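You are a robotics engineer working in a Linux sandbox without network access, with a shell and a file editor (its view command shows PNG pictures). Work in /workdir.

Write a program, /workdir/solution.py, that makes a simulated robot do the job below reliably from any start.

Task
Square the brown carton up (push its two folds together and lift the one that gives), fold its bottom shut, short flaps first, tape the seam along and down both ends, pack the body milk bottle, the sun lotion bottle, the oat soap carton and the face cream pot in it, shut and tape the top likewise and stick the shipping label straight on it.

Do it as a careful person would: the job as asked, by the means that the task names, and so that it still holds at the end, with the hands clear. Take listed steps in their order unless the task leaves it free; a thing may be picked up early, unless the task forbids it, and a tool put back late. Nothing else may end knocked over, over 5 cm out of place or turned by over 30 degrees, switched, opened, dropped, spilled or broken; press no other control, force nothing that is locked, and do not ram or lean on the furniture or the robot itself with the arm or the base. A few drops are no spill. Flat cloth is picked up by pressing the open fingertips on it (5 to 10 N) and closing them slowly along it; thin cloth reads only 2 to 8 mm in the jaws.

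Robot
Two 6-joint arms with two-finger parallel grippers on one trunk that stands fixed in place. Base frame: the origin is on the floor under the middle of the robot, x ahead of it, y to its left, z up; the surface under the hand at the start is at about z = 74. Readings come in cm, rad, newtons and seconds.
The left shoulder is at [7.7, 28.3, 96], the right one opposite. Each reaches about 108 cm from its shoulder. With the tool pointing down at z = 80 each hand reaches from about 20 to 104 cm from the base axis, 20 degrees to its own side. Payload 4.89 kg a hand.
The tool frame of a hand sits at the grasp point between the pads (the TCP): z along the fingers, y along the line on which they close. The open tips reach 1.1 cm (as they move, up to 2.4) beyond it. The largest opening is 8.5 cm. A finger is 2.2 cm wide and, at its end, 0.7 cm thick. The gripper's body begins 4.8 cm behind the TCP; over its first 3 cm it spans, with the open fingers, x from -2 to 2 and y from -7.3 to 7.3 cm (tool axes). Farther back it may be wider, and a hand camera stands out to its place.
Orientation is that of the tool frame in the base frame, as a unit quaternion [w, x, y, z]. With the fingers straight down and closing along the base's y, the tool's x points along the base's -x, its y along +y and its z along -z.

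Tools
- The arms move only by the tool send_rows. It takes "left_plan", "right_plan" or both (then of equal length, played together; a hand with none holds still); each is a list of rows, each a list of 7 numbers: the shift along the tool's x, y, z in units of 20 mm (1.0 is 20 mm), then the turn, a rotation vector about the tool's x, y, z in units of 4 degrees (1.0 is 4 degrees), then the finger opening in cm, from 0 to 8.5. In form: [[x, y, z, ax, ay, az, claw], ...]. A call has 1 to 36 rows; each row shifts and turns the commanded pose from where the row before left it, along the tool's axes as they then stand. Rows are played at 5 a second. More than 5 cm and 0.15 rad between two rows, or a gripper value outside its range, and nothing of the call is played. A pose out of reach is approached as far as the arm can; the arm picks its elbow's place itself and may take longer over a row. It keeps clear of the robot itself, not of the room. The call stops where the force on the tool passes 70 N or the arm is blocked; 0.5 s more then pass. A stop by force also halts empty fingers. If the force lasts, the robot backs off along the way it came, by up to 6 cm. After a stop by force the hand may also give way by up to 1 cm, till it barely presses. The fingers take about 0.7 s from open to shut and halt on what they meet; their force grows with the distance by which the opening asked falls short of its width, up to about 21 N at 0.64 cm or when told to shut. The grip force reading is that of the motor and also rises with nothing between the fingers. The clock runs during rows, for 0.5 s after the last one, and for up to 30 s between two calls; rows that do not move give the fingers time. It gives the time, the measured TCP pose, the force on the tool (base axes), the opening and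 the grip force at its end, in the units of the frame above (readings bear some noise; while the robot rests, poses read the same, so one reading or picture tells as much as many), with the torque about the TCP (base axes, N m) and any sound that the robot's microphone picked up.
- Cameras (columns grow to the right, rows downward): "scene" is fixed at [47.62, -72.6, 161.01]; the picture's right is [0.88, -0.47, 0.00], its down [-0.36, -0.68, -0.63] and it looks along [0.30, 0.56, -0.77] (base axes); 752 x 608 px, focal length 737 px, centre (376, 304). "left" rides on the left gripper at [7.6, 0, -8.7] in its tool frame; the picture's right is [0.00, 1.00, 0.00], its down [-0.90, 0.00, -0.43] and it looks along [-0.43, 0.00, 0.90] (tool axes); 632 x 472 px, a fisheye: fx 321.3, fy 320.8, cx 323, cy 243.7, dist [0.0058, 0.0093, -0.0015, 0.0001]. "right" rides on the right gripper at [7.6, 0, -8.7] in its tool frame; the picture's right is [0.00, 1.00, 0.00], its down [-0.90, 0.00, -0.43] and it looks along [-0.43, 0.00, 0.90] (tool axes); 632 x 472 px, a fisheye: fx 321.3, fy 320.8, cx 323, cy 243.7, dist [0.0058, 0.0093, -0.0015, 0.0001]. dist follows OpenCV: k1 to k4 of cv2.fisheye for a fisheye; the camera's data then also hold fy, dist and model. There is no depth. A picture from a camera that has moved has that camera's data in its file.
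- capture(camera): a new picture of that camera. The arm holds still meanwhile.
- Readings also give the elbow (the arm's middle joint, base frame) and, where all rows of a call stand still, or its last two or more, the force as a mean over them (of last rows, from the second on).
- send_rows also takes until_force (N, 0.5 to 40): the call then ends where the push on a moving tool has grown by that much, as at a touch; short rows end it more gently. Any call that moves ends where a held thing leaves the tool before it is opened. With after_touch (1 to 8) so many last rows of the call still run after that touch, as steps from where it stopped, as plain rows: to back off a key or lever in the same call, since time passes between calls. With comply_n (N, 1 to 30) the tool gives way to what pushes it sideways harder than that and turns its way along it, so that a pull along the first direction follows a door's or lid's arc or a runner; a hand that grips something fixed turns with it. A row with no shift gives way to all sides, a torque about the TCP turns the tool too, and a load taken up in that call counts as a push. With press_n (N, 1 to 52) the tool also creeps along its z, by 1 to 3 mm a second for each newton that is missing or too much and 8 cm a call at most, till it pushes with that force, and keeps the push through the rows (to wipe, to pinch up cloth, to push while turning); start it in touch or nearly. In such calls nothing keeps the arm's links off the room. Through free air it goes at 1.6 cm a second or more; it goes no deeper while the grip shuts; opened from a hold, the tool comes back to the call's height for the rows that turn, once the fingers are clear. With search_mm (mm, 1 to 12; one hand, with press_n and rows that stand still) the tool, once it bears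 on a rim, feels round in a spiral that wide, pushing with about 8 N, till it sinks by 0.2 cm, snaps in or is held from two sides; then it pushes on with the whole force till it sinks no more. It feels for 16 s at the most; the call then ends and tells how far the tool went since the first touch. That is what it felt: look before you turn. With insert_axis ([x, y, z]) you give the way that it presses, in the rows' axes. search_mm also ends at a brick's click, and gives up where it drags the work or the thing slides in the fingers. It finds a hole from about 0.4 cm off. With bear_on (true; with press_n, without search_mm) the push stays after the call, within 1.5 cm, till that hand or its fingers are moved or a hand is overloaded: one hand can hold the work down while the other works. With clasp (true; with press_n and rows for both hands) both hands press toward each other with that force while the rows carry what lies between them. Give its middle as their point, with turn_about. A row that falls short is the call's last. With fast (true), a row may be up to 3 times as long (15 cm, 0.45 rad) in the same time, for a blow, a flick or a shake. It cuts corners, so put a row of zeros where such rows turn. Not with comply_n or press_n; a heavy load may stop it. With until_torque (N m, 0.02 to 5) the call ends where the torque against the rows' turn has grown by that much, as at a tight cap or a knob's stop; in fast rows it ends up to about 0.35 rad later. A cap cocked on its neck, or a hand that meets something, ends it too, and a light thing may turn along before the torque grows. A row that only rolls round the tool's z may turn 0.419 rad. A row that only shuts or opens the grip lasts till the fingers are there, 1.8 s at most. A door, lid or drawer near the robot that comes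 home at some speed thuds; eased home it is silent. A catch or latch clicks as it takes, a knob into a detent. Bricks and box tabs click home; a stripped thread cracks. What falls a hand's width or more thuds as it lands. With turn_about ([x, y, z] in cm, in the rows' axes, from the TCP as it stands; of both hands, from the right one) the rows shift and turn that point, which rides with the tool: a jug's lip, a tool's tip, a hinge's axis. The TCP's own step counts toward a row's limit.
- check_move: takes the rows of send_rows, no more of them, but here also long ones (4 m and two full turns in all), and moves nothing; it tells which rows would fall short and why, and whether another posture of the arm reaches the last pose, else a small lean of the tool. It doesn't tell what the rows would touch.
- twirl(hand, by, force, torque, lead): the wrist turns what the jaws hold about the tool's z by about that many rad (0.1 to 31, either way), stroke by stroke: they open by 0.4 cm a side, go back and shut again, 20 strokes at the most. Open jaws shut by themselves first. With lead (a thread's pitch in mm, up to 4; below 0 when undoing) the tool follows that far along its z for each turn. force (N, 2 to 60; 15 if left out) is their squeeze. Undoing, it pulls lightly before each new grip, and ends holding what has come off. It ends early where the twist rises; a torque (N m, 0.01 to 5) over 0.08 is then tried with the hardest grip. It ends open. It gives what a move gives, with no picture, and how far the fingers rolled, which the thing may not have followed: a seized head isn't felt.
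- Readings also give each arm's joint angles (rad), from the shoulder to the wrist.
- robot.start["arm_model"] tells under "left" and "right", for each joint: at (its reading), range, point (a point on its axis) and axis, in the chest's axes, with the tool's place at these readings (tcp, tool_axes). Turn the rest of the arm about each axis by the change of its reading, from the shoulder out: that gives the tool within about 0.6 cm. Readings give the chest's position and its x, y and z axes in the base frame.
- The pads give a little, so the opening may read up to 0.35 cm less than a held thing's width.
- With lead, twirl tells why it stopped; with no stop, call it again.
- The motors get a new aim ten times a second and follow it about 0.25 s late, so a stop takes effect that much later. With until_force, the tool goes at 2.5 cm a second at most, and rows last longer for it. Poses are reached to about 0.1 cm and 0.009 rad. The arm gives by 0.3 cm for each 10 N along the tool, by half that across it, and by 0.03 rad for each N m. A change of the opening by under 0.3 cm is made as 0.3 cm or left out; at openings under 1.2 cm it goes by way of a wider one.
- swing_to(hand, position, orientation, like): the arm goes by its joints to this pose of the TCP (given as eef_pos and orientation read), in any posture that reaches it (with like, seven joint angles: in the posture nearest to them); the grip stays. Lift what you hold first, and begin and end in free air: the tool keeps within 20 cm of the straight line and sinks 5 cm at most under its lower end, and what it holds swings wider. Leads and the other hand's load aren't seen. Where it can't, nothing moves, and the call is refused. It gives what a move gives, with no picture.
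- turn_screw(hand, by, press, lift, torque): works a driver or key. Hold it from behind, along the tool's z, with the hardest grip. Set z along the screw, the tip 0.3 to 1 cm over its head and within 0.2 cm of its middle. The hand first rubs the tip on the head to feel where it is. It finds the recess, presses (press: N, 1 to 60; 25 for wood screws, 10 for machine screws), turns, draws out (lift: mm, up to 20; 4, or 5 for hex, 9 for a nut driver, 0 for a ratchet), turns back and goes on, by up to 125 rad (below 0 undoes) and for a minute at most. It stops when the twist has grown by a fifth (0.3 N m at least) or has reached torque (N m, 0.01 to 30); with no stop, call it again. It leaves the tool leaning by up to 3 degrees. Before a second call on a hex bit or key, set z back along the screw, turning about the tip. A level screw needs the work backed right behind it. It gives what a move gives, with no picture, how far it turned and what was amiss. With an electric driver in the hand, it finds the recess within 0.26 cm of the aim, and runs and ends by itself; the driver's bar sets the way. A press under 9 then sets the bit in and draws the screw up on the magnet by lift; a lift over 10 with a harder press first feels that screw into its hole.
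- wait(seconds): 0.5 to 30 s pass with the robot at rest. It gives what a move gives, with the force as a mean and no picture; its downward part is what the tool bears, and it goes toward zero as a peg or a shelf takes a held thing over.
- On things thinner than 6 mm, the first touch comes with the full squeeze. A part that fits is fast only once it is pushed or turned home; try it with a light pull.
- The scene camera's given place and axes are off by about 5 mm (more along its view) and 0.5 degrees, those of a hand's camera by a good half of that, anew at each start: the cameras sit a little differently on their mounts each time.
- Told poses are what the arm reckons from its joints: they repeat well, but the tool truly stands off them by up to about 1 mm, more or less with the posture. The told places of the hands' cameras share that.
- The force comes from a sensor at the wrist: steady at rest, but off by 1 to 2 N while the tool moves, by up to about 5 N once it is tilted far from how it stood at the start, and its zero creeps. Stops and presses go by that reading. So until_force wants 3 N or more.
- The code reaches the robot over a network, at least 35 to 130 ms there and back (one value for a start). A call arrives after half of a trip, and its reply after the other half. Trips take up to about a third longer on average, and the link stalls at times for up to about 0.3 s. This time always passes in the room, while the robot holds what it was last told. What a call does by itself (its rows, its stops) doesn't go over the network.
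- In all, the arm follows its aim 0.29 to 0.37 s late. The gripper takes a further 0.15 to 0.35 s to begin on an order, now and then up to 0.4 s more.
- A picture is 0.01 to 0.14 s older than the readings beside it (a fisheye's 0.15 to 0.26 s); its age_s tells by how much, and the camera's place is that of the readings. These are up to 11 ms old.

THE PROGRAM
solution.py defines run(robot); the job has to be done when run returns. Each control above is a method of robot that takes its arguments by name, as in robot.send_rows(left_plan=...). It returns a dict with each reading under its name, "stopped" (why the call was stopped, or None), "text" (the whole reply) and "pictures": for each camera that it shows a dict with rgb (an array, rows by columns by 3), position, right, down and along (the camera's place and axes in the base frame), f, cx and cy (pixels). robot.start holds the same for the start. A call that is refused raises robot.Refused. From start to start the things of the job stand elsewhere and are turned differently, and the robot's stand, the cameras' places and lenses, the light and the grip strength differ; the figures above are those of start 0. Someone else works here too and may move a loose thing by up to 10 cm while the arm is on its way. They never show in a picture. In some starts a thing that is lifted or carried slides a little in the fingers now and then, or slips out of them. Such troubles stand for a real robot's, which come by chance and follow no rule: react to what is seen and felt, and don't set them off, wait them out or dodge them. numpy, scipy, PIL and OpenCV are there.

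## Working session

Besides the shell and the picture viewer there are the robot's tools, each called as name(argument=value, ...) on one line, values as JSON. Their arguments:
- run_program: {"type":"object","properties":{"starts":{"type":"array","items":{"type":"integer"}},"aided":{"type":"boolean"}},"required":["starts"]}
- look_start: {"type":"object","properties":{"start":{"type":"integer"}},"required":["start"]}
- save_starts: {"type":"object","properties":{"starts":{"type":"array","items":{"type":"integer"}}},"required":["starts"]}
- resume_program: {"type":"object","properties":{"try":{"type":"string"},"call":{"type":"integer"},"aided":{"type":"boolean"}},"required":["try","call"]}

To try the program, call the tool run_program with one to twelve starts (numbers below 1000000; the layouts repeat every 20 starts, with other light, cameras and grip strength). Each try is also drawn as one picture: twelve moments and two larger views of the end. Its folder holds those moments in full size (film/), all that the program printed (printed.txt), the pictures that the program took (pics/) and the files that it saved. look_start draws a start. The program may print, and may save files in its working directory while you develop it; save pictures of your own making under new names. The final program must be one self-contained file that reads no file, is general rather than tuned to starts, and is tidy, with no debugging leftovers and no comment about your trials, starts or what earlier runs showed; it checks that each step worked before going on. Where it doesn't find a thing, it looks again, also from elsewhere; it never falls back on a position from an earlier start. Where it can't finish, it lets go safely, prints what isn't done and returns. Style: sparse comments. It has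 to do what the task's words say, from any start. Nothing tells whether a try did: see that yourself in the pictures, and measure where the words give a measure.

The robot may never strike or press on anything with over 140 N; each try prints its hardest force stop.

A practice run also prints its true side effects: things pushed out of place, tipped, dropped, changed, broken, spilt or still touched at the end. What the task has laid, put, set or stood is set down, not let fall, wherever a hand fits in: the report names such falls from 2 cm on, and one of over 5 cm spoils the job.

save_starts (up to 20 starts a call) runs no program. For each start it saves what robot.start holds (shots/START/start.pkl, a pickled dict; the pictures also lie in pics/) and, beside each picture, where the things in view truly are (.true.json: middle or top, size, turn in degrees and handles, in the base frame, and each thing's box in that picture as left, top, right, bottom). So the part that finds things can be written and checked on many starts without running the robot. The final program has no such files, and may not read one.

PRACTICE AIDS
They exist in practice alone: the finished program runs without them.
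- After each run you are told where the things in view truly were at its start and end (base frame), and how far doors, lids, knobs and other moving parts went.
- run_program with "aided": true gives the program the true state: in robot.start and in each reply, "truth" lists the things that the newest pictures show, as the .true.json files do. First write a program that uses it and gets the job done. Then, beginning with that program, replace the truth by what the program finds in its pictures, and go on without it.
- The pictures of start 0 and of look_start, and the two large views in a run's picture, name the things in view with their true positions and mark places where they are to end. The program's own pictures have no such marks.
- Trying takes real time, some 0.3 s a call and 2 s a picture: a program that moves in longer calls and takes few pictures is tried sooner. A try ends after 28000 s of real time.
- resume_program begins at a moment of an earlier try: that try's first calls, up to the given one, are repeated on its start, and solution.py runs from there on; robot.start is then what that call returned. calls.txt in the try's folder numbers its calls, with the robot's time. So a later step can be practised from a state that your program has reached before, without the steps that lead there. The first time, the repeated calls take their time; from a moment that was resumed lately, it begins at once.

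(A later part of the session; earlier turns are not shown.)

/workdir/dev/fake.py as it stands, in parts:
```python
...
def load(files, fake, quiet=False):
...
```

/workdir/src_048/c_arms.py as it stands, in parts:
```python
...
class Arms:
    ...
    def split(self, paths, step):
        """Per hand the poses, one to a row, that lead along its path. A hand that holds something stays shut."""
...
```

run_program(starts=[200,201,202,203,204,205,206,207,208,209])

```text
start 200: the program ran to its end; ended at 1011 s after 466 calls; force stops 0; side effects: none; picture: runs/048_start200/film.png
truly, at the start (base frame, cm): brown carton middle [74.5, 5.7, 74.2], turned -61.0 degrees; body milk bottle middle [78.8, 45.1, 75.7], turned -87.0 degrees; brown carton inside top [70.6, 3.5, 81.8], turned -61.0 degrees; sun lotion bottle middle [79.3, 36.7, 75.7], turned -87.0 degrees; oat soap carton middle [64.8, 44.4, 75.9], turned -87.0 degrees; face cream pot middle [65.2, 36.0, 76.4], turned -87.0 degrees; shipping label middle [73.2, -47.4, 81.5], turned -62.0 degrees; yellow kit tray middle [72.5, 40.6, 74.9], turned -87.0 degrees; brown carton back bottom flap middle [74.1, -11.8, 75.1], turned to 0.0 degrees (shut 90.0, open 0.0); brown carton front bottom flap middle [66.8, 1.3, 74.2], turned to 0.0 degrees (shut 90.0, open 0.0); brown carton left bottom flap middle [65.4, 4.6, 74.8], turned to 0.0 degrees (shut 90.0, open 0.0); red tape gun middle [79.0, -26.9, 76.9], turned -9.0 degrees; brown carton back wall middle [81.9, -7.4, 75.1], turned to 178.0 degrees (shut 90.0, open 0.0); brown carton left wall middle [72.8, 8.7, 74.8], turned to 2.0 degrees (shut 90.0, open 0.0); label feeder middle [75.4, -46.2, 77.7], turned -62.0 degrees
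truly, at the end (base frame, cm): brown carton middle [61.0, -7.1, 79.2], turned 160.0 degrees; shipping label middle [62.6, -3.1, 84.5], turned -110.0 degrees; brown carton back top flap middle [64.4, 3.9, 84.3], turned to 90.2 degrees (shut 90.0, open 0.0); brown carton left top flap middle [70.2, -2.4, 83.9], turned to 90.0 degrees (shut 90.0, open 0.0); brown carton front top flap middle [62.3, -3.6, 84.3], turned to 90.3 degrees (shut 90.0, open 0.0); brown carton back wall middle [65.6, 7.5, 79.2], turned to 92.2 degrees (shut 90.0, open 0.0); brown carton right top flap middle [56.4, 2.8, 83.9], turned to 90.0 degrees (shut 90.0, open 0.0); red tape gun middle [78.9, -26.7, 76.9], turned -7.0 degrees; brown carton left wall middle [73.9, -3.6, 79.2], turned to 87.8 degrees (shut 90.0, open 0.0)
truly, parts that move: brown carton back bottom flap turns from 90 (shut) to 0 (open) degrees: 0 at the start, 0 to 90.4 on the way, 90 at the end; brown carton front bottom flap turns from 90 (shut) to 0 (open) degrees: 0 at the start, 0 to 90.3 on the way, 90 at the end; brown carton left bottom flap turns from 90 (shut) to 0 (open) degrees: 0 at the start, -0.2 to 148.6 on the way, 89.7 at the end; brown carton back wall turns from 90 (shut) to 0 (open) degrees: 178 at the start, 45 to 178 on the way, 92.2 at the end; brown carton left wall turns from 90 (shut) to 0 (open) degrees: 2 at the start, 2 to 135 on the way, 87.8 at the end; brown carton left top flap turns from 90 (shut) to 0 (open) degrees: 0 at the start, 0 to 146.4 on the way, 90 at the end; brown carton front top flap turns from 90 (shut) to 0 (open) degrees: 0 at the start, -107.9 to 90.3 on the way, 90.3 at the end; brown carton back top flap turns from 90 (shut) to 0 (open) degrees: 0 at the start, -104.2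 to 90.3 on the way, 90.2 at the end
Trying again: the thing slipped out of the fingers
The carton is packed, taped and labelled.

start 201: the program ran to its end; ended at 837 s after 406 calls; force stops 0; side effects: none; picture: runs/048_start201/film.png
truly, at the start (base frame, cm): brown carton middle [62.9, 5.1, 74.2], turned -64.0 degrees; body milk bottle middle [71.4, 31.4, 75.7], turned 138.0 degrees; brown carton inside top [58.9, 3.1, 81.8], turned -64.0 degrees; sun lotion bottle middle [65.2, 37.0, 75.7], turned 138.0 degrees; oat soap carton middle [80.8, 41.8, 75.9], turned 138.0 degrees; face cream pot middle [74.6, 47.4, 76.4], turned 138.0 degrees; shipping label middle [60.9, -48.5, 81.5], turned -78.0 degrees; red tape gun middle [66.0, -30.6, 76.9], turned 10.0 degrees; brown carton back bottom flap middle [61.4, -12.3, 75.1], turned to 0.0 degrees (shut 90.0, open 0.0); brown carton back wall middle [69.4, -8.4, 75.1], turned to 178.0 degrees (shut 90.0, open 0.0); brown carton back top flap middle [77.4, -4.5, 75.1], turned to 0.0 degrees (shut 90.0, open 0.0); label feeder middle [63.4, -47.9, 77.7], turned -78.0 degrees; brown carton front bottom flap middle [54.9, 1.2, 74.2], turned to 0.0 degrees (shut 90.0, open 0.0); brown carton left bottom flap middle [53.7, 4.5, 74.8], turned to 0.0 degrees (shut 90.0, open 0.0); brown carton left wall middle [61.4, 8.2, 74.8], turned to 2.0 degrees (shut 90.0, open 0.0); leaflet middle [101.0, -7.2, 87.3], turned -106.0 degrees
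truly, at the end (base frame, cm): brown carton middle [57.7, -7.0, 79.2], turned 160.0 degrees; shipping label middle [59.4, -2.7, 84.5], turned -112.0 degrees; brown carton back top flap middle [61.0, 4.0, 84.3], turned to 90.2 degrees (shut 90.0, open 0.0); brown carton left top flap middle [66.9, -2.4, 83.9], turned to 90.0 degrees (shut 90.0, open 0.0); brown carton front top flap middle [59.0, -3.5, 84.3], turned to 90.3 degrees (shut 90.0, open 0.0); brown carton back wall middle [62.3, 7.6, 79.2], turned to 92.6 degrees (shut 90.0, open 0.0); brown carton right top flap middle [53.1, 2.9, 83.9], turned to 90.0 degrees (shut 90.0, open 0.0); red tape gun middle [66.4, -30.3, 76.9], turned 10.0 degrees; brown carton left wall middle [70.5, -3.5, 79.2], turned to 87.4 degrees (shut 90.0, open 0.0)
truly, parts that move: brown carton back bottom flap turns from 90 (shut) to 0 (open) degrees: 0 at the start, 0 to 90.3 on the way, 90 at the end; brown carton back wall turns from 90 (shut) to 0 (open) degrees: 178 at the start, 45 to 178 on the way, 92.6 at the end; brown carton back top flap turns from 90 (shut) to 0 (open) degrees: 0 at the start, -106 to 90.3 on the way, 90.2 at the end; brown carton front bottom flap turns from 90 (shut) to 0 (open) degrees: 0 at the start, 0 to 90.3 on the way, 90 at the end; brown carton left bottom flap turns from 90 (shut) to 0 (open) degrees: 0 at the start, 0 to 150.1 on the way, 89.7 at the end; brown carton left wall turns from 90 (shut) to 0 (open) degrees: 2 at the start, 2 to 135 on the way, 87.4 at the end; brown carton left top flap turns from 90 (shut) to 0 (open) degrees: 0 at the start, 0 to 147.1 on the way, 90 at the end; brown carton front top flap turns from 90 (shut) to 0 (open) degrees: 0 at the start, -106.2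 to 90.3 on the way, 90.3 at the end
The carton is packed, taped and labelled.

start 202: the program ran to its end; ended at 867 s after 413 calls; force stops 0; side effects: none; picture: runs/048_start202/film.png
truly, at the start (base frame, cm): brown carton middle [57.5, 10.9, 74.2], turned -75.0 degrees; body milk bottle middle [67.9, 41.9, 75.7], turned -153.0 degrees; brown carton inside top [53.2, 9.7, 81.8], turned -75.0 degrees; sun lotion bottle middle [60.4, 38.2, 75.7], turned -153.0 degrees; oat soap carton middle [61.6, 54.5, 75.9], turned -153.0 degrees; face cream pot middle [54.1, 50.7, 76.4], turned -153.0 degrees; shipping label middle [55.0, -43.9, 81.5], turned -92.0 degrees; brown carton back bottom flap middle [52.7, -5.9, 75.1], turned to 0.0 degrees (shut 90.0, open 0.0); brown carton right bottom flap middle [54.0, -9.2, 74.4], turned to -0.0 degrees (shut 90.0, open 0.0); brown carton back wall middle [61.3, -3.6, 75.1], turned to 178.0 degrees (shut 90.0, open 0.0); red tape gun middle [56.3, -25.0, 76.9], turned 13.0 degrees; yellow kit tray middle [61.2, 45.9, 74.9], turned -153.0 degrees; brown carton back top flap middle [69.9, -1.3, 75.1], turned to 0.0 degrees (shut 90.0, open 0.0); brown carton right top flap middle [70.4, -4.8, 74.4], turned to -0.0 degrees (shut 90.0, open 0.0); brown carton front bottom flap middle [48.9, 8.6, 74.2], turned to 0.0 degrees (shut 90.0, open 0.0); brown carton left bottom flap middle [48.4, 12.1, 74.8], turned to 0.0 degrees (shut 90.0, open 0.0)
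truly, at the end (base frame, cm): brown carton middle [56.8, -6.4, 79.2], turned 158.0 degrees; shipping label middle [58.6, -2.1, 84.5], turned -115.0 degrees; brown carton back top flap middle [60.6, 4.5, 84.3], turned to 90.3 degrees (shut 90.0, open 0.0); brown carton left top flap middle [66.1, -2.1, 83.9], turned to 90.0 degrees (shut 90.0, open 0.0); brown carton front top flap middle [58.2, -2.8, 84.3], turned to 90.3 degrees (shut 90.0, open 0.0); brown carton right top flap middle [52.6, 3.8, 83.9], turned to 90.0 degrees (shut 90.0, open 0.0); brown carton back wall middle [62.0, 8.1, 79.2], turned to 92.5 degrees (shut 90.0, open 0.0); red tape gun middle [56.7, -24.6, 76.9], turned 13.0 degrees; brown carton left wall middle [69.7, -3.4, 79.2], turned to 87.5 degrees (shut 90.0, open 0.0)
truly, parts that move: brown carton back bottom flap turns from 90 (shut) to 0 (open) degrees: 0 at the start, 0 to 90.3 on the way, 90 at the end; brown carton right bottom flap turns from 90 (shut) to 0 (open) degrees: -0 at the start, -0.1 to 149.5 on the way, 89.7 at the end; brown carton back wall turns from 90 (shut) to 0 (open) degrees: 178 at the start, 45 to 178 on the way, 92.5 at the end; brown carton back top flap turns from 90 (shut) to 0 (open) degrees: 0 at the start, -105.7 to 90.3 on the way, 90.3 at the end; brown carton right top flap turns from 90 (shut) to 0 (open) degrees: -0 at the start, -0 to 147.2 on the way, 90 at the end; brown carton front bottom flap turns from 90 (shut) to 0 (open) degrees: 0 at the start, 0 to 90.3 on the way, 90 at the end; brown carton left bottom flap turns from 90 (shut) to 0 (open) degrees: 0 at the start, -0.4 to 149.8 on the way, 89.7 at the end; brown carton left top flap turns from 90 (shut) to 0 (open) degrees: 0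 at the start, 0 to 146.5 on the way, 90 at the end
The carton is packed, taped and labelled.

start 203: the program ran to its end; ended at 860 s after 415 calls; force stops 0; side effects: none; picture: runs/048_start203/film.png
truly, at the start (base frame, cm): brown carton middle [64.4, 21.7, 74.2], turned -34.0 degrees; body milk bottle middle [69.8, 50.4, 75.7], turned 83.0 degrees; brown carton inside top [62.0, 18.0, 81.8], turned -34.0 degrees; sun lotion bottle middle [70.7, 58.8, 75.7], turned 83.0 degrees; oat soap carton middle [83.7, 48.8, 75.9], turned 83.0 degrees; face cream pot middle [84.7, 57.2, 76.4], turned 83.0 degrees; shipping label middle [60.2, -33.0, 81.5], turned -95.0 degrees; brown carton front bottom flap middle [59.5, 14.3, 74.2], turned to 0.0 degrees (shut 90.0, open 0.0); brown carton left bottom flap middle [56.8, 16.6, 74.8], turned to 0.0 degrees (shut 90.0, open 0.0); brown carton left top flap middle [66.2, 30.8, 74.8], turned to 0.0 degrees (shut 90.0, open 0.0); brown carton back bottom flap middle [72.0, 6.0, 75.1], turned to 0.0 degrees (shut 90.0, open 0.0); red tape gun middle [65.8, -13.5, 76.9], turned 23.0 degrees; brown carton left wall middle [61.5, 23.7, 74.8], turned to 2.0 degrees (shut 90.0, open 0.0); brown carton front top flap middle [69.3, 29.1, 74.2], turned to 0.0 degrees (shut 90.0, open 0.0); brown carton back wall middle [76.9, 13.4, 75.1], turned to 178.0 degrees (shut 90.0, open 0.0); yellow kit tray middle [76.8, 53.9, 74.9], turned 83.0 degrees
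truly, at the end (base frame, cm): brown carton middle [56.9, 3.2, 79.2], turned 159.0 degrees; shipping label middle [58.5, 7.4, 84.5], turned -110.0 degrees; brown carton back top flap middle [60.5, 14.2, 84.3], turned to 90.2 degrees (shut 90.0, open 0.0); brown carton left top flap middle [66.2, 7.7, 83.9], turned to 90.0 degrees (shut 90.0, open 0.0); brown carton front top flap middle [58.3, 6.7, 84.3], turned to 90.3 degrees (shut 90.0, open 0.0); brown carton right top flap middle [52.6, 13.3, 83.9], turned to 90.0 degrees (shut 90.0, open 0.0); brown carton back wall middle [61.8, 17.7, 79.2], turned to 92.5 degrees (shut 90.0, open 0.0); brown carton left wall middle [69.8, 6.4, 79.2], turned to 87.5 degrees (shut 90.0, open 0.0); red tape gun middle [65.9, -13.2, 76.9], turned 25.0 degrees; label feeder middle [62.7, -33.2, 77.7], turned -95.0 degrees
truly, parts that move: brown carton front bottom flap turns from 90 (shut) to 0 (open) degrees: 0 at the start, 0 to 90.3 on the way, 90 at the end; brown carton left bottom flap turns from 90 (shut) to 0 (open) degrees: 0 at the start, 0 to 150 on the way, 89.7 at the end; brown carton left top flap turns from 90 (shut) to 0 (open) degrees: 0 at the start, 0 to 145.6 on the way, 90 at the end; brown carton back bottom flap turns from 90 (shut) to 0 (open) degrees: 0 at the start, 0 to 90.4 on the way, 90 at the end; brown carton left wall turns from 90 (shut) to 0 (open) degrees: 2 at the start, 2 to 134.9 on the way, 87.5 at the end; brown carton front top flap turns from 90 (shut) to 0 (open) degrees: 0 at the start, -105.6 to 90.3 on the way, 90.3 at the end; brown carton back wall turns from 90 (shut) to 0 (open) degrees: 178 at the start, 45.1 to 178 on the way, 92.5 at the end; brown carton back top flap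 turns from 90 (shut) to 0 (open) degrees: 0 at the start, -105.9 to 90.3 on the way, 90.2 at the end
The carton is packed, taped and labelled.

start 204: the program ran to its end; ended at 976 s after 471 calls; force stops 0; side effects: none; picture: runs/048_start204/film.png
truly, at the start (base frame, cm): brown carton middle [62.6, 7.0, 74.2], turned -94.0 degrees; body milk bottle middle [72.1, 38.3, 75.7], turned -167.0 degrees; brown carton inside top [58.1, 7.4, 81.8], turned -94.0 degrees; sun lotion bottle middle [63.9, 36.4, 75.7], turned -167.0 degrees; oat soap carton middle [69.0, 52.0, 75.9], turned -167.0 degrees; face cream pot middle [60.8, 50.1, 76.4], turned -167.0 degrees; shipping label middle [60.1, -43.4, 81.5], turned -86.0 degrees; brown carton back bottom flap middle [52.6, -7.3, 75.1], turned to 0.0 degrees (shut 90.0, open 0.0); brown carton back wall middle [61.4, -7.9, 75.1], turned to 178.0 degrees (shut 90.0, open 0.0); brown carton right bottom flap middle [52.7, -10.8, 74.4], turned to -0.0 degrees (shut 90.0, open 0.0); brown carton right wall middle [61.2, -11.5, 74.4], turned to 2.0 degrees (shut 90.0, open 0.0); yellow kit tray middle [66.5, 43.8, 74.9], turned -167.0 degrees; brown carton front bottom flap middle [53.7, 7.7, 74.2], turned to 0.0 degrees (shut 90.0, open 0.0); brown carton back top flap middle [70.3, -8.6, 75.1], turned to 0.0 degrees (shut 90.0, open 0.0); brown carton left bottom flap middle [54.4, 11.2, 74.8], turned to 0.0 degrees (shut 90.0, open 0.0); brown carton right top flap middle [69.6, -12.1, 74.4], turned to -0.0 degrees (shut 90.0, open 0.0)
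truly, at the end (base frame, cm): brown carton middle [57.3, -6.8, 79.2], turned 159.0 degrees; shipping label middle [59.0, -2.6, 84.5], turned -111.0 degrees; brown carton back top flap middle [60.8, 4.2, 84.3], turned to 90.2 degrees (shut 90.0, open 0.0); brown carton left top flap middle [66.6, -2.2, 83.9], turned to 90.0 degrees (shut 90.0, open 0.0); brown carton front top flap middle [58.7, -3.2, 84.3], turned to 90.3 degrees (shut 90.0, open 0.0); red tape gun middle [69.2, -26.3, 76.9], turned 3.0 degrees; brown carton back wall middle [62.1, 7.8, 79.2], turned to 92.6 degrees (shut 90.0, open 0.0); brown carton right top flap middle [52.9, 3.3, 83.9], turned to 90.0 degrees (shut 90.0, open 0.0); brown carton left wall middle [70.2, -3.4, 79.2], turned to 87.4 degrees (shut 90.0, open 0.0)
truly, parts that move: brown carton back bottom flap turns from 90 (shut) to 0 (open) degrees: 0 at the start, 0 to 90.3 on the way, 90 at the end; brown carton back wall turns from 90 (shut) to 0 (open) degrees: 178 at the start, 45 to 178 on the way, 92.6 at the end; brown carton right bottom flap turns from 90 (shut) to 0 (open) degrees: -0 at the start, -0.2 to 149.7 on the way, 89.7 at the end; brown carton right wall turns from 90 (shut) to 0 (open) degrees: 2 at the start, 2 to 135 on the way, 87.4 at the end; brown carton front bottom flap turns from 90 (shut) to 0 (open) degrees: 0 at the start, 0 to 90.3 on the way, 90 at the end; brown carton back top flap turns from 90 (shut) to 0 (open) degrees: 0 at the start, -105.3 to 90.3 on the way, 90.2 at the end; brown carton left bottom flap turns from 90 (shut) to 0 (open) degrees: 0 at the start, -0.1 to 148.9 on the way, 89.7 at the end; brown carton right top flap turns from 90 (shut) to 0 (open) degrees: -0 at the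 start, -0 to 148.7 on the way, 90 at the end
Trying again: the thing slipped out of the fingers
The carton is packed, taped and labelled.

start 205: the program ran to its end; ended at 910 s after 428 calls; force stops 0; side effects: none; picture: runs/048_start205/film.png
truly, at the start (base frame, cm): body milk bottle middle [62.4, 37.9, 75.7], turned 120.0 degrees; brown carton inside top [60.0, 14.7, 81.8], turned -110.0 degrees; sun lotion bottle middle [58.2, 45.1, 75.7], turned 120.0 degrees; oat soap carton middle [74.6, 44.9, 75.9], turned 120.0 degrees; face cream pot middle [70.4, 52.1, 76.4], turned 120.0 degrees; shipping label middle [63.2, -39.1, 81.5], turned -115.0 degrees; brown carton back wall middle [59.0, -0.9, 75.1], turned to 178.0 degrees (shut 90.0, open 0.0); brown carton back bottom flap middle [50.6, 2.2, 75.1], turned to 0.0 degrees (shut 90.0, open 0.0); brown carton right wall middle [57.8, -4.2, 74.4], turned to 2.0 degrees (shut 90.0, open 0.0); brown carton right bottom flap middle [49.8, -1.2, 74.4], turned to -0.0 degrees (shut 90.0, open 0.0); brown carton back top flap middle [67.3, -3.9, 75.1], turned to 0.0 degrees (shut 90.0, open 0.0); brown carton right top flap middle [65.7, -7.1, 74.4], turned to -0.0 degrees (shut 90.0, open 0.0); yellow kit tray middle [66.0, 44.8, 74.9], turned 120.0 degrees; brown carton front bottom flap middle [55.9, 16.3, 74.2], turned to 0.0 degrees (shut 90.0, open 0.0); brown carton left bottom flap middle [57.4, 19.4, 74.8], turned to 0.0 degrees (shut 90.0, open 0.0); brown carton left wall middle [65.4, 16.5, 74.8], turned to 2.0 degrees (shut 90.0, open 0.0)
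truly, at the end (base frame, cm): brown carton middle [57.5, -6.5, 79.2], turned 159.0 degrees; shipping label middle [59.4, -2.2, 84.5], turned -112.0 degrees; brown carton back top flap middle [61.0, 4.5, 84.3], turned to 90.2 degrees (shut 90.0, open 0.0); brown carton left top flap middle [66.8, -2.0, 83.9], turned to 89.9 degrees (shut 90.0, open 0.0); brown carton front top flap middle [58.9, -2.9, 84.3], turned to 90.2 degrees (shut 90.0, open 0.0); red tape gun middle [69.8, -21.4, 76.9], turned 5.0 degrees; brown carton right top flap middle [53.1, 3.6, 83.9], turned to 89.9 degrees (shut 90.0, open 0.0); brown carton back wall middle [62.4, 8.1, 79.2], turned to 92.5 degrees (shut 90.0, open 0.0); brown carton left wall middle [70.4, -3.2, 79.2], turned to 87.5 degrees (shut 90.0, open 0.0); label feeder middle [65.5, -40.2, 77.7], turned -115.0 degrees
truly, parts that move: brown carton back wall turns from 90 (shut) to 0 (open) degrees: 178 at the start, 45 to 178 on the way, 92.5 at the end; brown carton back bottom flap turns from 90 (shut) to 0 (open) degrees: 0 at the start, 0 to 90.4 on the way, 90 at the end; brown carton right wall turns from 90 (shut) to 0 (open) degrees: 2 at the start, 2 to 135 on the way, 87.5 at the end; brown carton right bottom flap turns from 90 (shut) to 0 (open) degrees: -0 at the start, -0.4 to 150 on the way, 89.7 at the end; brown carton back top flap turns from 90 (shut) to 0 (open) degrees: 0 at the start, -107.6 to 90.3 on the way, 90.2 at the end; brown carton right top flap turns from 90 (shut) to 0 (open) degrees: -0 at the start, -0 to 148 on the way, 89.9 at the end; brown carton front bottom flap turns from 90 (shut) to 0 (open) degrees: 0 at the start, 0 to 90.3 on the way, 90 at the end; brown carton left bottom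 flap turns from 90 (shut) to 0 (open) degrees: 0 at the start, -0.5 to 151.1 on the way, 89.7 at the end
The carton is packed, taped and labelled.

start 206: the program ran to its end; ended at 868 s after 417 calls; force stops 0; side effects: none; picture: runs/048_start206/film.png
truly, at the start (base frame, cm): brown carton middle [65.6, 1.6, 74.2], turned -116.0 degrees; body milk bottle middle [67.1, 38.4, 75.7], turned -2.0 degrees; brown carton inside top [61.6, 3.6, 81.8], turned -116.0 degrees; sun lotion bottle middle [75.5, 38.1, 75.7], turned -2.0 degrees; oat soap carton middle [66.7, 24.3, 75.9], turned -2.0 degrees; face cream pot middle [75.1, 24.1, 76.4], turned -2.0 degrees; shipping label middle [62.3, -50.9, 81.5], turned -83.0 degrees; yellow kit tray middle [71.1, 31.7, 74.9], turned -2.0 degrees; brown carton back wall middle [58.9, -11.8, 75.1], turned to 178.0 degrees (shut 90.0, open 0.0); brown carton back bottom flap middle [51.0, -7.9, 75.1], turned to 0.0 degrees (shut 90.0, open 0.0); brown carton right wall middle [57.4, -15.0, 74.4], turned to 2.0 degrees (shut 90.0, open 0.0); brown carton right bottom flap middle [49.8, -11.2, 74.4], turned to -0.0 degrees (shut 90.0, open 0.0); brown carton back top flap middle [66.9, -15.8, 75.1], turned to 0.0 degrees (shut 90.0, open 0.0); brown carton right top flap middle [65.0, -18.7, 74.4], turned to -0.0 degrees (shut 90.0, open 0.0); brown carton front bottom flap middle [57.6, 5.5, 74.2], turned to 0.0 degrees (shut 90.0, open 0.0); red tape gun middle [67.5, -32.5, 76.9], turned 14.0 degrees
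truly, at the end (base frame, cm): brown carton middle [57.6, -7.3, 79.2], turned 160.0 degrees; shipping label middle [59.2, -2.8, 84.5], turned -111.0 degrees; brown carton left top flap middle [66.9, -2.7, 83.9], turned to 89.9 degrees (shut 90.0, open 0.0); brown carton back top flap middle [61.1, 3.8, 84.3], turned to 90.2 degrees (shut 90.0, open 0.0); brown carton front top flap middle [59.0, -3.7, 84.3], turned to 90.3 degrees (shut 90.0, open 0.0); red tape gun middle [67.9, -32.6, 76.9], turned 15.0 degrees; brown carton back wall middle [62.4, 7.4, 79.2], turned to 92.5 degrees (shut 90.0, open 0.0); brown carton left wall middle [70.5, -3.8, 79.2], turned to 87.5 degrees (shut 90.0, open 0.0); brown carton right top flap middle [53.2, 2.8, 83.9], turned to 89.9 degrees (shut 90.0, open 0.0); yellow kit tray middle [71.1, 31.7, 74.9], turned -2.0 degrees
truly, parts that move: brown carton back wall turns from 90 (shut) to 0 (open) degrees: 178 at the start, 45 to 178 on the way, 92.5 at the end; brown carton back bottom flap turns from 90 (shut) to 0 (open) degrees: 0 at the start, 0 to 90.3 on the way, 90 at the end; brown carton right wall turns from 90 (shut) to 0 (open) degrees: 2 at the start, 2 to 135 on the way, 87.5 at the end; brown carton right bottom flap turns from 90 (shut) to 0 (open) degrees: -0 at the start, -0.3 to 151 on the way, 89.7 at the end; brown carton back top flap turns from 90 (shut) to 0 (open) degrees: 0 at the start, -104.8 to 90.3 on the way, 90.2 at the end; brown carton right top flap turns from 90 (shut) to 0 (open) degrees: -0 at the start, -0 to 145.4 on the way, 89.9 at the end; brown carton front bottom flap turns from 90 (shut) to 0 (open) degrees: 0 at the start, 0 to 90.4 on the way, 90 at the end; brown carton left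 wall turns from 90 (shut) to 0 (open) degrees: 2 at the start, 2 to 135 on the way, 87.5 at the end
The carton is packed, taped and labelled.

start 207: the program ran to its end; ended at 881 s after 408 calls; force stops 0; side effects: none; picture: runs/048_start207/film.png
truly, at the start (base frame, cm): brown carton middle [56.7, 2.3, 74.2], turned -72.0 degrees; body milk bottle middle [64.1, 24.9, 75.7], turned 84.0 degrees; brown carton inside top [52.4, 0.9, 81.8], turned -72.0 degrees; sun lotion bottle middle [65.0, 33.2, 75.7], turned 84.0 degrees; oat soap carton middle [78.1, 23.4, 75.9], turned 84.0 degrees; face cream pot middle [79.0, 31.8, 76.4], turned 84.0 degrees; shipping label middle [67.5, -53.2, 81.5], turned -70.0 degrees; yellow kit tray middle [71.1, 28.4, 74.9], turned 84.0 degrees; brown carton right wall middle [62.4, -15.4, 74.4], turned to 2.0 degrees (shut 90.0, open 0.0); brown carton back wall middle [61.3, -12.0, 75.1], turned to 178.0 degrees (shut 90.0, open 0.0); brown carton right top flap middle [70.5, -12.7, 74.4], turned to -0.0 degrees (shut 90.0, open 0.0); brown carton back top flap middle [69.7, -9.3, 75.1], turned to 0.0 degrees (shut 90.0, open 0.0); red tape gun middle [62.7, -34.8, 76.9], turned -3.0 degrees; brown carton right bottom flap middle [54.3, -18.0, 74.4], turned to -0.0 degrees (shut 90.0, open 0.0); brown carton back bottom flap middle [52.8, -14.7, 75.1], turned to 0.0 degrees (shut 90.0, open 0.0); brown carton left top flap middle [63.7, 8.2, 74.8], turned to 0.0 degrees (shut 90.0, open 0.0)
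truly, at the end (base frame, cm): brown carton middle [57.1, -6.6, 79.2], turned 158.0 degrees; shipping label middle [58.9, -2.2, 84.5], turned -111.0 degrees; brown carton back top flap middle [60.9, 4.3, 84.3], turned to 90.2 degrees (shut 90.0, open 0.0); brown carton left top flap middle [66.5, -2.4, 83.9], turned to 89.9 degrees (shut 90.0, open 0.0); brown carton front top flap middle [58.6, -3.1, 84.3], turned to 90.2 degrees (shut 90.0, open 0.0); brown carton right top flap middle [53.0, 3.5, 83.9], turned to 89.9 degrees (shut 90.0, open 0.0); brown carton back wall middle [62.4, 7.8, 79.2], turned to 92.6 degrees (shut 90.0, open 0.0); brown carton left wall middle [70.1, -3.7, 79.2], turned to 87.4 degrees (shut 90.0, open 0.0); red tape gun middle [62.6, -34.9, 76.9], turned -1.0 degrees; yellow kit tray middle [71.1, 28.4, 74.9], turned 84.0 degrees
truly, parts that move: brown carton right wall turns from 90 (shut) to 0 (open) degrees: 2 at the start, 2 to 135 on the way, 87.4 at the end; brown carton back wall turns from 90 (shut) to 0 (open) degrees: 178 at the start, 45 to 178 on the way, 92.6 at the end; brown carton right top flap turns from 90 (shut) to 0 (open) degrees: -0 at the start, -0 to 147.4 on the way, 89.9 at the end; brown carton back top flap turns from 90 (shut) to 0 (open) degrees: 0 at the start, -104.9 to 90.3 on the way, 90.2 at the end; brown carton right bottom flap turns from 90 (shut) to 0 (open) degrees: -0 at the start, -0.2 to 150.7 on the way, 89.7 at the end; brown carton back bottom flap turns from 90 (shut) to 0 (open) degrees: 0 at the start, 0 to 90.3 on the way, 90 at the end; brown carton left top flap turns from 90 (shut) to 0 (open) degrees: 0 at the start, 0 to 146.6 on the way, 89.9 at the end; brown carton left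 wall turns from 90 (shut) to 0 (open) degrees: 2 at the start, 2 to 135 on the way, 87.4 at the end
The carton is packed, taped and labelled.

start 208: the program ran to its end; ended at 853 s after 409 calls; force stops 0; side effects: none; picture: runs/048_start208/film.png
truly, at the start (base frame, cm): brown carton middle [54.8, 6.2, 74.2], turned -90.0 degrees; body milk bottle middle [70.2, 44.4, 75.7], turned -35.0 degrees; brown carton inside top [50.3, 6.2, 81.8], turned -90.0 degrees; sun lotion bottle middle [77.1, 39.6, 75.7], turned -35.0 degrees; oat soap carton middle [62.2, 32.8, 75.9], turned -35.0 degrees; face cream pot middle [69.1, 28.0, 76.4], turned -35.0 degrees; shipping label middle [56.3, -44.0, 81.5], turned -90.0 degrees; brown carton back wall middle [54.8, -8.8, 75.1], turned to 178.0 degrees (shut 90.0, open 0.0); brown carton back top flap middle [63.7, -8.8, 75.1], turned to 0.0 degrees (shut 90.0, open 0.0); brown carton right wall middle [54.8, -12.3, 74.4], turned to 2.0 degrees (shut 90.0, open 0.0); brown carton back bottom flap middle [45.9, -8.8, 75.1], turned to 0.0 degrees (shut 90.0, open 0.0); brown carton right bottom flap middle [46.3, -12.3, 74.4], turned to -0.0 degrees (shut 90.0, open 0.0); brown carton left wall middle [54.8, 9.7, 74.8], turned to 2.0 degrees (shut 90.0, open 0.0); brown carton front top flap middle [63.7, 6.2, 74.2], turned to 0.0 degrees (shut 90.0, open 0.0); brown carton front bottom flap middle [45.9, 6.2, 74.2], turned to 0.0 degrees (shut 90.0, open 0.0); yellow kit tray middle [69.9, 36.6, 74.9], turned -35.0 degrees
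truly, at the end (base frame, cm): brown carton middle [56.9, -6.1, 79.2], turned 157.0 degrees; shipping label middle [58.8, -1.8, 84.5], turned -113.0 degrees; brown carton back top flap middle [60.8, 4.8, 84.3], turned to 90.2 degrees (shut 90.0, open 0.0); brown carton left top flap middle [66.3, -1.9, 83.9], turned to 90.0 degrees (shut 90.0, open 0.0); brown carton front top flap middle [58.4, -2.6, 84.3], turned to 90.3 degrees (shut 90.0, open 0.0); brown carton right top flap middle [52.9, 4.2, 83.9], turned to 90.0 degrees (shut 90.0, open 0.0); brown carton back wall middle [62.4, 8.3, 79.2], turned to 92.5 degrees (shut 90.0, open 0.0); red tape gun middle [57.2, -29.4, 76.9], turned 1.0 degrees; brown carton left wall middle [69.9, -3.3, 79.2], turned to 87.5 degrees (shut 90.0, open 0.0)
truly, parts that move: brown carton back wall turns from 90 (shut) to 0 (open) degrees: 178 at the start, 45 to 178 on the way, 92.5 at the end; brown carton back top flap turns from 90 (shut) to 0 (open) degrees: 0 at the start, -105.7 to 90.3 on the way, 90.2 at the end; brown carton right wall turns from 90 (shut) to 0 (open) degrees: 2 at the start, 2 to 135 on the way, 87.5 at the end; brown carton back bottom flap turns from 90 (shut) to 0 (open) degrees: 0 at the start, 0 to 90.3 on the way, 90 at the end; brown carton right bottom flap turns from 90 (shut) to 0 (open) degrees: -0 at the start, -0.1 to 149.2 on the way, 89.7 at the end; brown carton left wall turns from 90 (shut) to 0 (open) degrees: 2 at the start, 2 to 135 on the way, 87.5 at the end; brown carton front top flap turns from 90 (shut) to 0 (open) degrees: 0 at the start, -105.8 to 90.3 on the way, 90.3 at the end; brown carton front bottom flap turns from 90 (shut) to 0 (open) degrees: 0 at the start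, 0 to 90.3 on the way, 90 at the end
The carton is packed, taped and labelled.

start 209: the program ran to its end; ended at 876 s after 404 calls; force stops 0; side effects: none; picture: runs/048_start209/film.png
truly, at the start (base frame, cm): brown carton middle [57.1, 3.0, 74.2], turned -88.0 degrees; body milk bottle middle [53.7, 43.9, 75.7], turned 20.0 degrees; brown carton inside top [52.7, 2.9, 81.8], turned -88.0 degrees; sun lotion bottle middle [61.7, 46.7, 75.7], turned 20.0 degrees; oat soap carton middle [58.4, 30.6, 75.9], turned 20.0 degrees; face cream pot middle [66.3, 33.5, 76.4], turned 20.0 degrees; shipping label middle [57.6, -44.8, 81.5], turned -101.0 degrees; yellow kit tray middle [59.9, 39.1, 74.9], turned 20.0 degrees; brown carton back wall middle [57.5, -12.0, 75.1], turned to 178.0 degrees (shut 90.0, open 0.0); brown carton back bottom flap middle [48.7, -12.2, 75.1], turned to 0.0 degrees (shut 90.0, open 0.0); brown carton back top flap middle [66.4, -11.7, 75.1], turned to 0.0 degrees (shut 90.0, open 0.0); brown carton front bottom flap middle [48.2, 2.7, 74.2], turned to 0.0 degrees (shut 90.0, open 0.0); brown carton left wall middle [57.0, 6.5, 74.8], turned to 2.0 degrees (shut 90.0, open 0.0); red tape gun middle [63.9, -29.9, 76.9], turned -1.0 degrees; brown carton left bottom flap middle [48.5, 6.3, 74.8], turned to 0.0 degrees (shut 90.0, open 0.0); brown carton front top flap middle [66.0, 3.2, 74.2], turned to 0.0 degrees (shut 90.0, open 0.0)
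truly, at the end (base frame, cm): brown carton middle [57.9, -6.5, 79.2], turned 160.0 degrees; shipping label middle [59.7, -2.0, 84.5], turned -110.0 degrees; brown carton back top flap middle [61.3, 4.6, 84.3], turned to 90.2 degrees (shut 90.0, open 0.0); brown carton left top flap middle [67.1, -1.9, 83.9], turned to 90.0 degrees (shut 90.0, open 0.0); brown carton front top flap middle [59.2, -2.9, 84.3], turned to 90.3 degrees (shut 90.0, open 0.0); brown carton right top flap middle [53.4, 3.6, 83.9], turned to 90.1 degrees (shut 90.0, open 0.0); brown carton back wall middle [62.7, 8.1, 79.2], turned to 92.5 degrees (shut 90.0, open 0.0); red tape gun middle [64.1, -29.6, 76.9], turned -1.0 degrees; brown carton left wall middle [70.8, -3.1, 79.2], turned to 87.5 degrees (shut 90.0, open 0.0)
truly, parts that move: brown carton back wall turns from 90 (shut) to 0 (open) degrees: 178 at the start, 45 to 178 on the way, 92.5 at the end; brown carton back bottom flap turns from 90 (shut) to 0 (open) degrees: 0 at the start, 0 to 90.4 on the way, 90 at the end; brown carton back top flap turns from 90 (shut) to 0 (open) degrees: 0 at the start, -107.3 to 90.3 on the way, 90.2 at the end; brown carton front bottom flap turns from 90 (shut) to 0 (open) degrees: 0 at the start, 0 to 90.4 on the way, 90 at the end; brown carton left wall turns from 90 (shut) to 0 (open) degrees: 2 at the start, 2 to 135 on the way, 87.5 at the end; brown carton left bottom flap turns from 90 (shut) to 0 (open) degrees: 0 at the start, -0.1 to 153.7 on the way, 89.7 at the end; brown carton front top flap turns from 90 (shut) to 0 (open) degrees: 0 at the start, -105.5 to 90.3 on the way, 90.3 at the end; brown carton left top flap turns from 90 (shut) to 0 (open) degrees: 0 at the start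, 0 to 146.8 on the way, 90 at the end
The carton is packed, taped and labelled.
```

View /workdir/runs/048_start200/film.png

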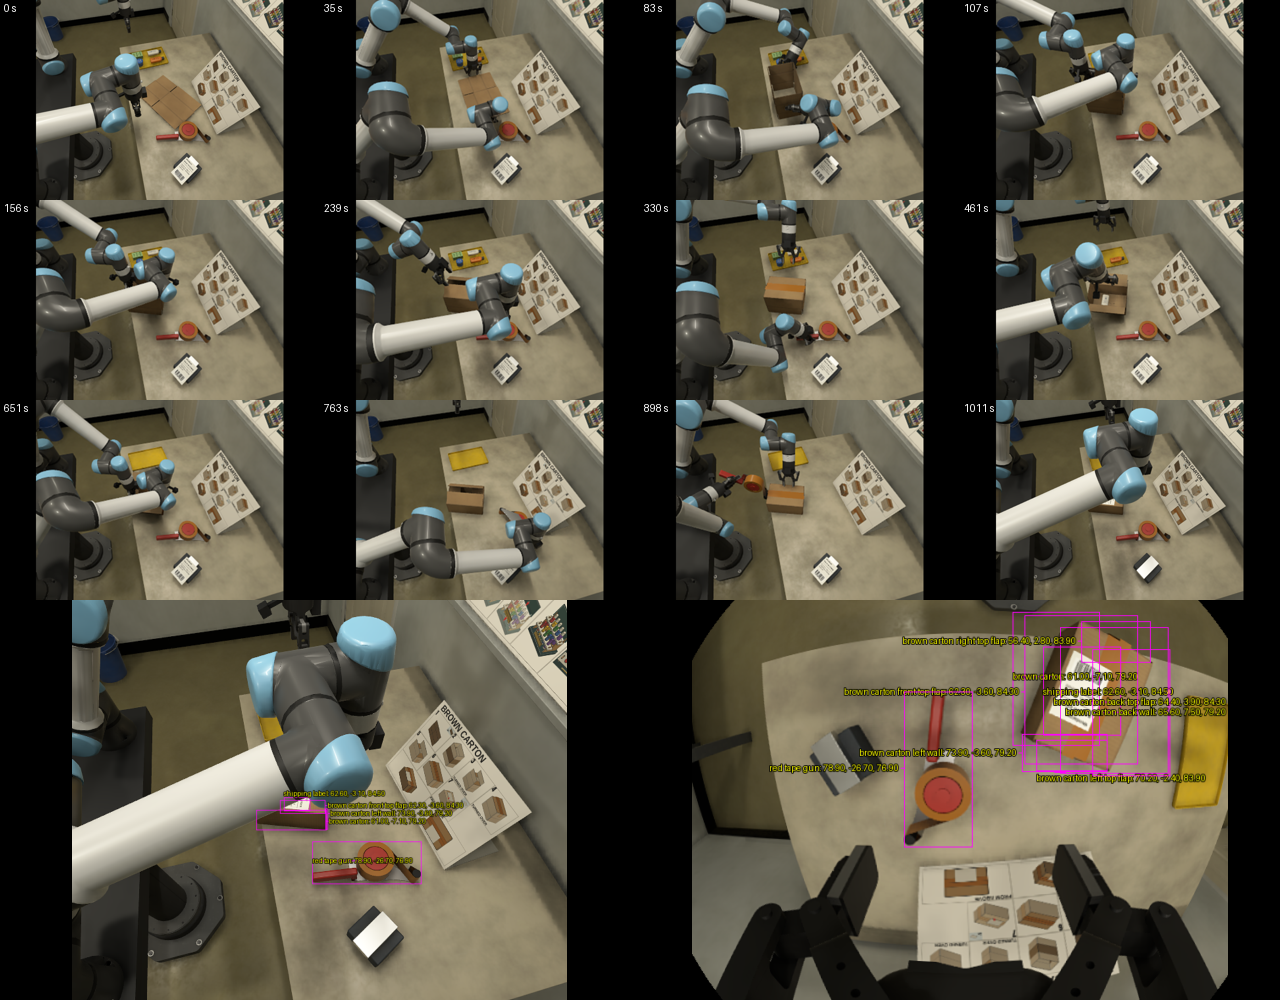

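```bash
cd /workdir; ls runs/048_start200 runs/048_start200/film; ls runs/048_start200/pics | tr '\n' ' '; echo; grep -n -i "left the tool\|thud" runs/048_start20[04]/calls.txt | cut -c1-260 | head -30; head -5 runs/048_start200/calls.txt | cut -c1-300
```

```text
runs/048_start200:
calls.txt
film
film.png
pics
printed.txt
solution.py

runs/048_start200/film:
00_0s.png
01_35s.png
02_83s.png
03_107s.png
04_156s.png
05_239s.png
06_330s.png
07_461s.png
08_651s.png
09_763s.png
10_898s.png
11_1011s.png
000_left.json 000_left.png 000_right.json 000_right.png 000_scene.json 000_scene.png 003_left.json 003_left.png 004_right.json 004_right.png 008_left.json 008_left.png 009_right.json 009_right.png 019_left.json 019_left.png 020_right.json 020_right.png 040_left.json 040_left.png 041_right.json 041_right.png 044_left.json 044_left.png 045_right.json 045_right.png 058_left.json 058_left.png 059_right.json 059_right.png 072_left.json 072_left.png 073_right.json 073_right.png 097_left.json 097_left.png 098_right.json 098_right.png 119_left.json 119_left.png 120_right.json 120_right.png 123_right.json 123_right.png 129_right.json 129_right.png 138_left.json 138_left.png 142_left.json 142_left.png 176_left.json 176_left.png 177_right.json 177_right.png 180_left.json 180_left.png 181_right.json 181_right.png 185_left.json 185_left.png 186_right.json 186_right.png 197_left.json 197_left.png 198_right.json 198_right.png 209_left.json 209_left.png 210_right.json 210_right.png 219_left.json 219_left.png 220_right.json 220_right.png 223_left.json 223_left.png 226_left.json 226_left.png 241_left.json 241_left.png 244_left.json 244_left.png 245_right.json 245_right.png 248_left.json 248_left.png 252_left.json 252_left.png 267_left.json 267_left.png 270_left.json 270_left.png 271_right.json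 271_right.png 280_left.json 280_left.png 283_left.json 283_left.png 298_left.json 298_left.png 301_left.json 301_left.png 302_right.json 302_right.png 305_left.json 305_left.png 308_left.json 308_left.png 323_left.json 323_left.png 326_left.json 326_left.png 327_right.json 327_right.png 347_left.json 347_left.png 348_right.json 348_right.png 359_left.json 359_left.png 360_right.json 360_right.png 363_right.json 363_right.png 368_right.json 368_right.png 382_left.json 382_left.png 383_right.json 383_right.png 386_right.json 386_right.png 389_right.json 389_right.png 392_left.json 392_left.png 393_right.json 393_right.png 409_left.json 409_left.png 410_right.json 410_right.png 414_right.json 414_right.png 417_right.json 417_right.png 420_left.json 420_left.png 421_right.json 421_right.png 424_right.json 424_right.png 429_right.json 429_right.png 438_left.json 438_left.png 441_left.json 441_left.png 472_left.json 472_left.png 473_right.json 473_right.png 476_left.json 476_left.png 477_right.json 477_right.png 480_left.json 480_left.png 481_right.json 481_right.png 485_right.json 485_right.png 493_left.json 493_left.png 516_left.json 516_left.png 519_left.json 519_left.png 520_right.json 520_right.png 
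1 3.8 s send_rows
2 4.8 s wait
3 4.9 s capture
4 5.0 s capture
5 7.7 s send_rows
```

```bash
cd /workdir; cat dev/mont.py; cat > dev/ends.py <<'E'
import sys,glob,json,os,re,numpy as np,cv2
run=sys.argv[1]
rows=[]
for d in sorted(glob.glob('runs/%s_start*'%run)):
    fs=sorted(glob.glob(d+'/pics/*_left.png'))
    info=[(f,json.load(open(f[:-4]+'.json'))) for f in fs]
    # last picture from inside (camera low, looking down over carton), label check picture
    inside=[f for f,j in info if 100<j['position'][2]<106 and j['along'][2]<-0.85 and abs(j['position'][1]-info[-2][1]['position'][1])<14]
    ims=[]
    for f in ([inside[-1]] if inside else [fs[0]])+[fs[-2]]:
        im=cv2.imread(f)[20:400,90:560]; im=cv2.resize(im,None,fx=.68,fy=.68,interpolation=cv2.INTER_AREA)
        cv2.putText(im,d.split('start')[1]+' '+os.path.basename(f)[:3],(4,16),0,.55,(0,255,255),1); ims.append(im)
    rows.append(np.hstack(ims))
if len(rows)%2: rows.append(rows[0]*0)
cv2.imwrite('view/ends.png',np.vstack([np.hstack(rows[i:i+2]) for i in range(0,len(rows),2)]))
E
python3 dev/ends.py 048
```

```text
import sys
from PIL import Image, ImageDraw
def mont(files,out,cols=3,w=640,labels=None):
    ims=[Image.open(f).convert('RGB') if isinstance(f,str) else f for f in files]
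    h=int(w*ims[0].height/ims[0].width)
    rows=(len(ims)+cols-1)//cols
    M=Image.new('RGB',(cols*w,rows*h))
    for i,im in enumerate(ims):
        im=im.resize((w,h),Image.LANCZOS)
        ImageDraw.Draw(im).text((4,4),labels[i] if labels else str(files[i])[-28:],fill=(255,255,0))
        M.paste(im,((i%cols)*w,(i//cols)*h))
    M.save(out)
if __name__=='__main__':
    mont(sys.argv[4:],sys.argv[1],int(sys.argv[2]),int(sys.argv[3]))
```

View /workdir/view/ends.png

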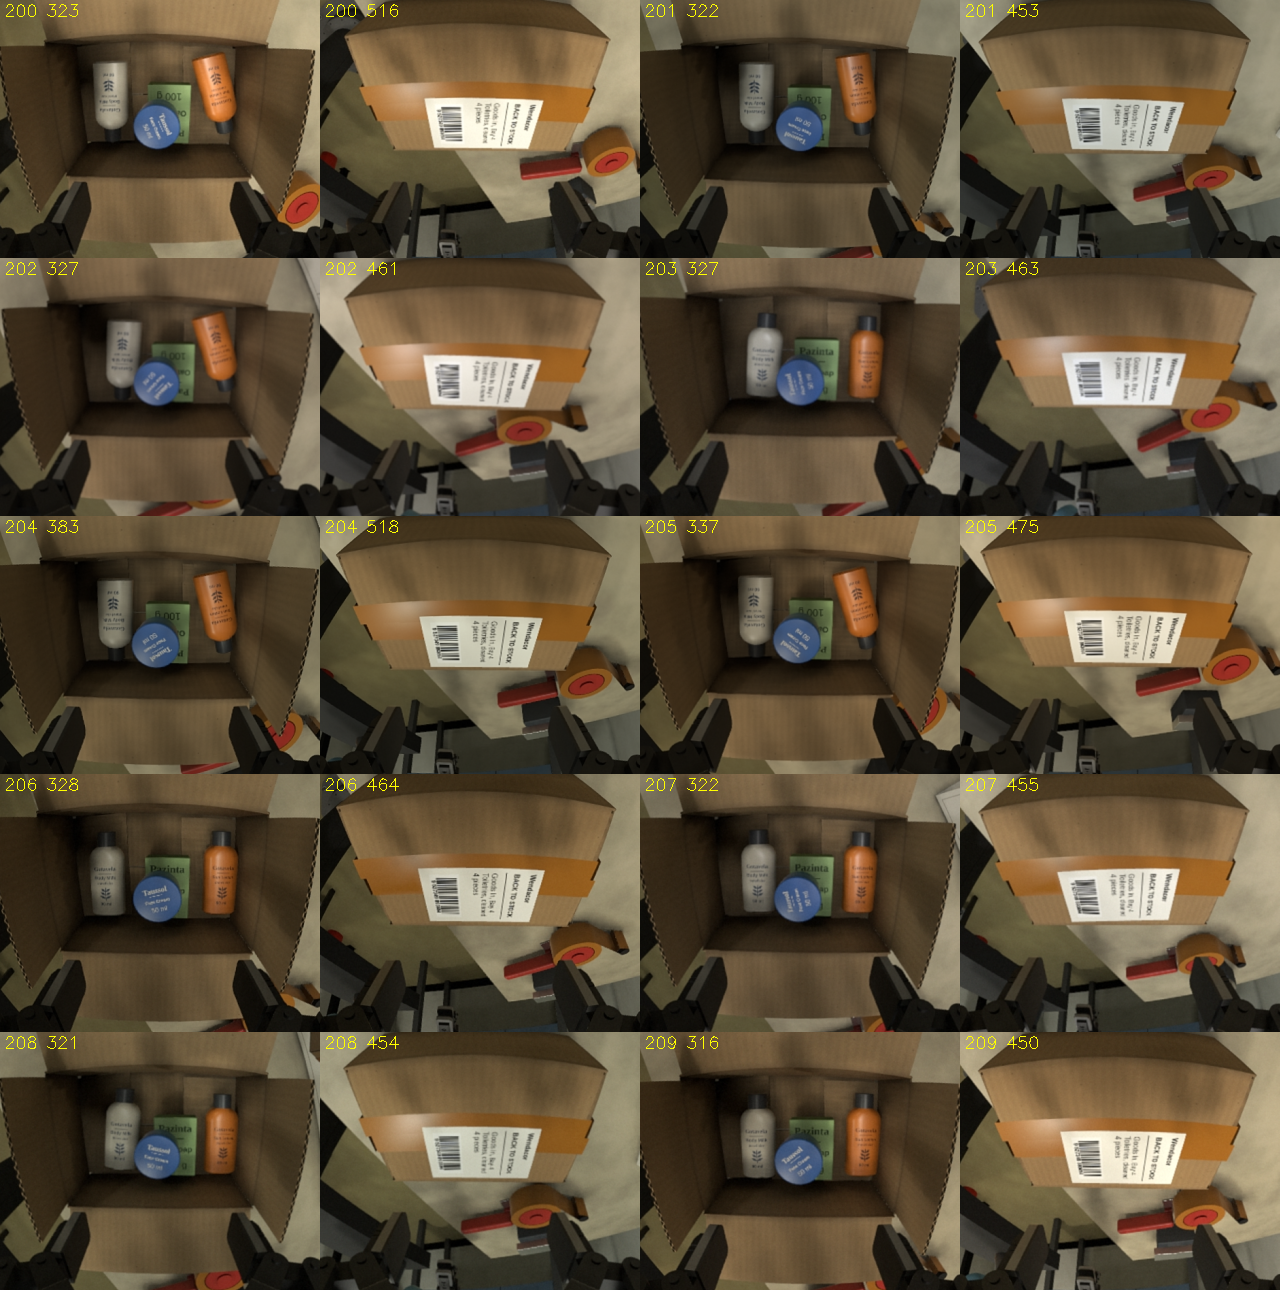

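```bash
cd /workdir; python3 - <<'E'
import cv2,numpy as np,glob
ims=[]
for s in (200,201,206,207):
    f=glob.glob('runs/048_start%d/pics/000_scene.png'%s)[0]
    ims.append(cv2.imread(f))
cv2.imwrite('view/a.png',np.vstack([np.hstack(ims[:2]),np.hstack(ims[2:])]))
E
ls view | head -80 | tr '\n' ' '
```

```text
a.png b.png ends.png ev.png ev_gun.png ev_pot.png m102.png m112.png 
```

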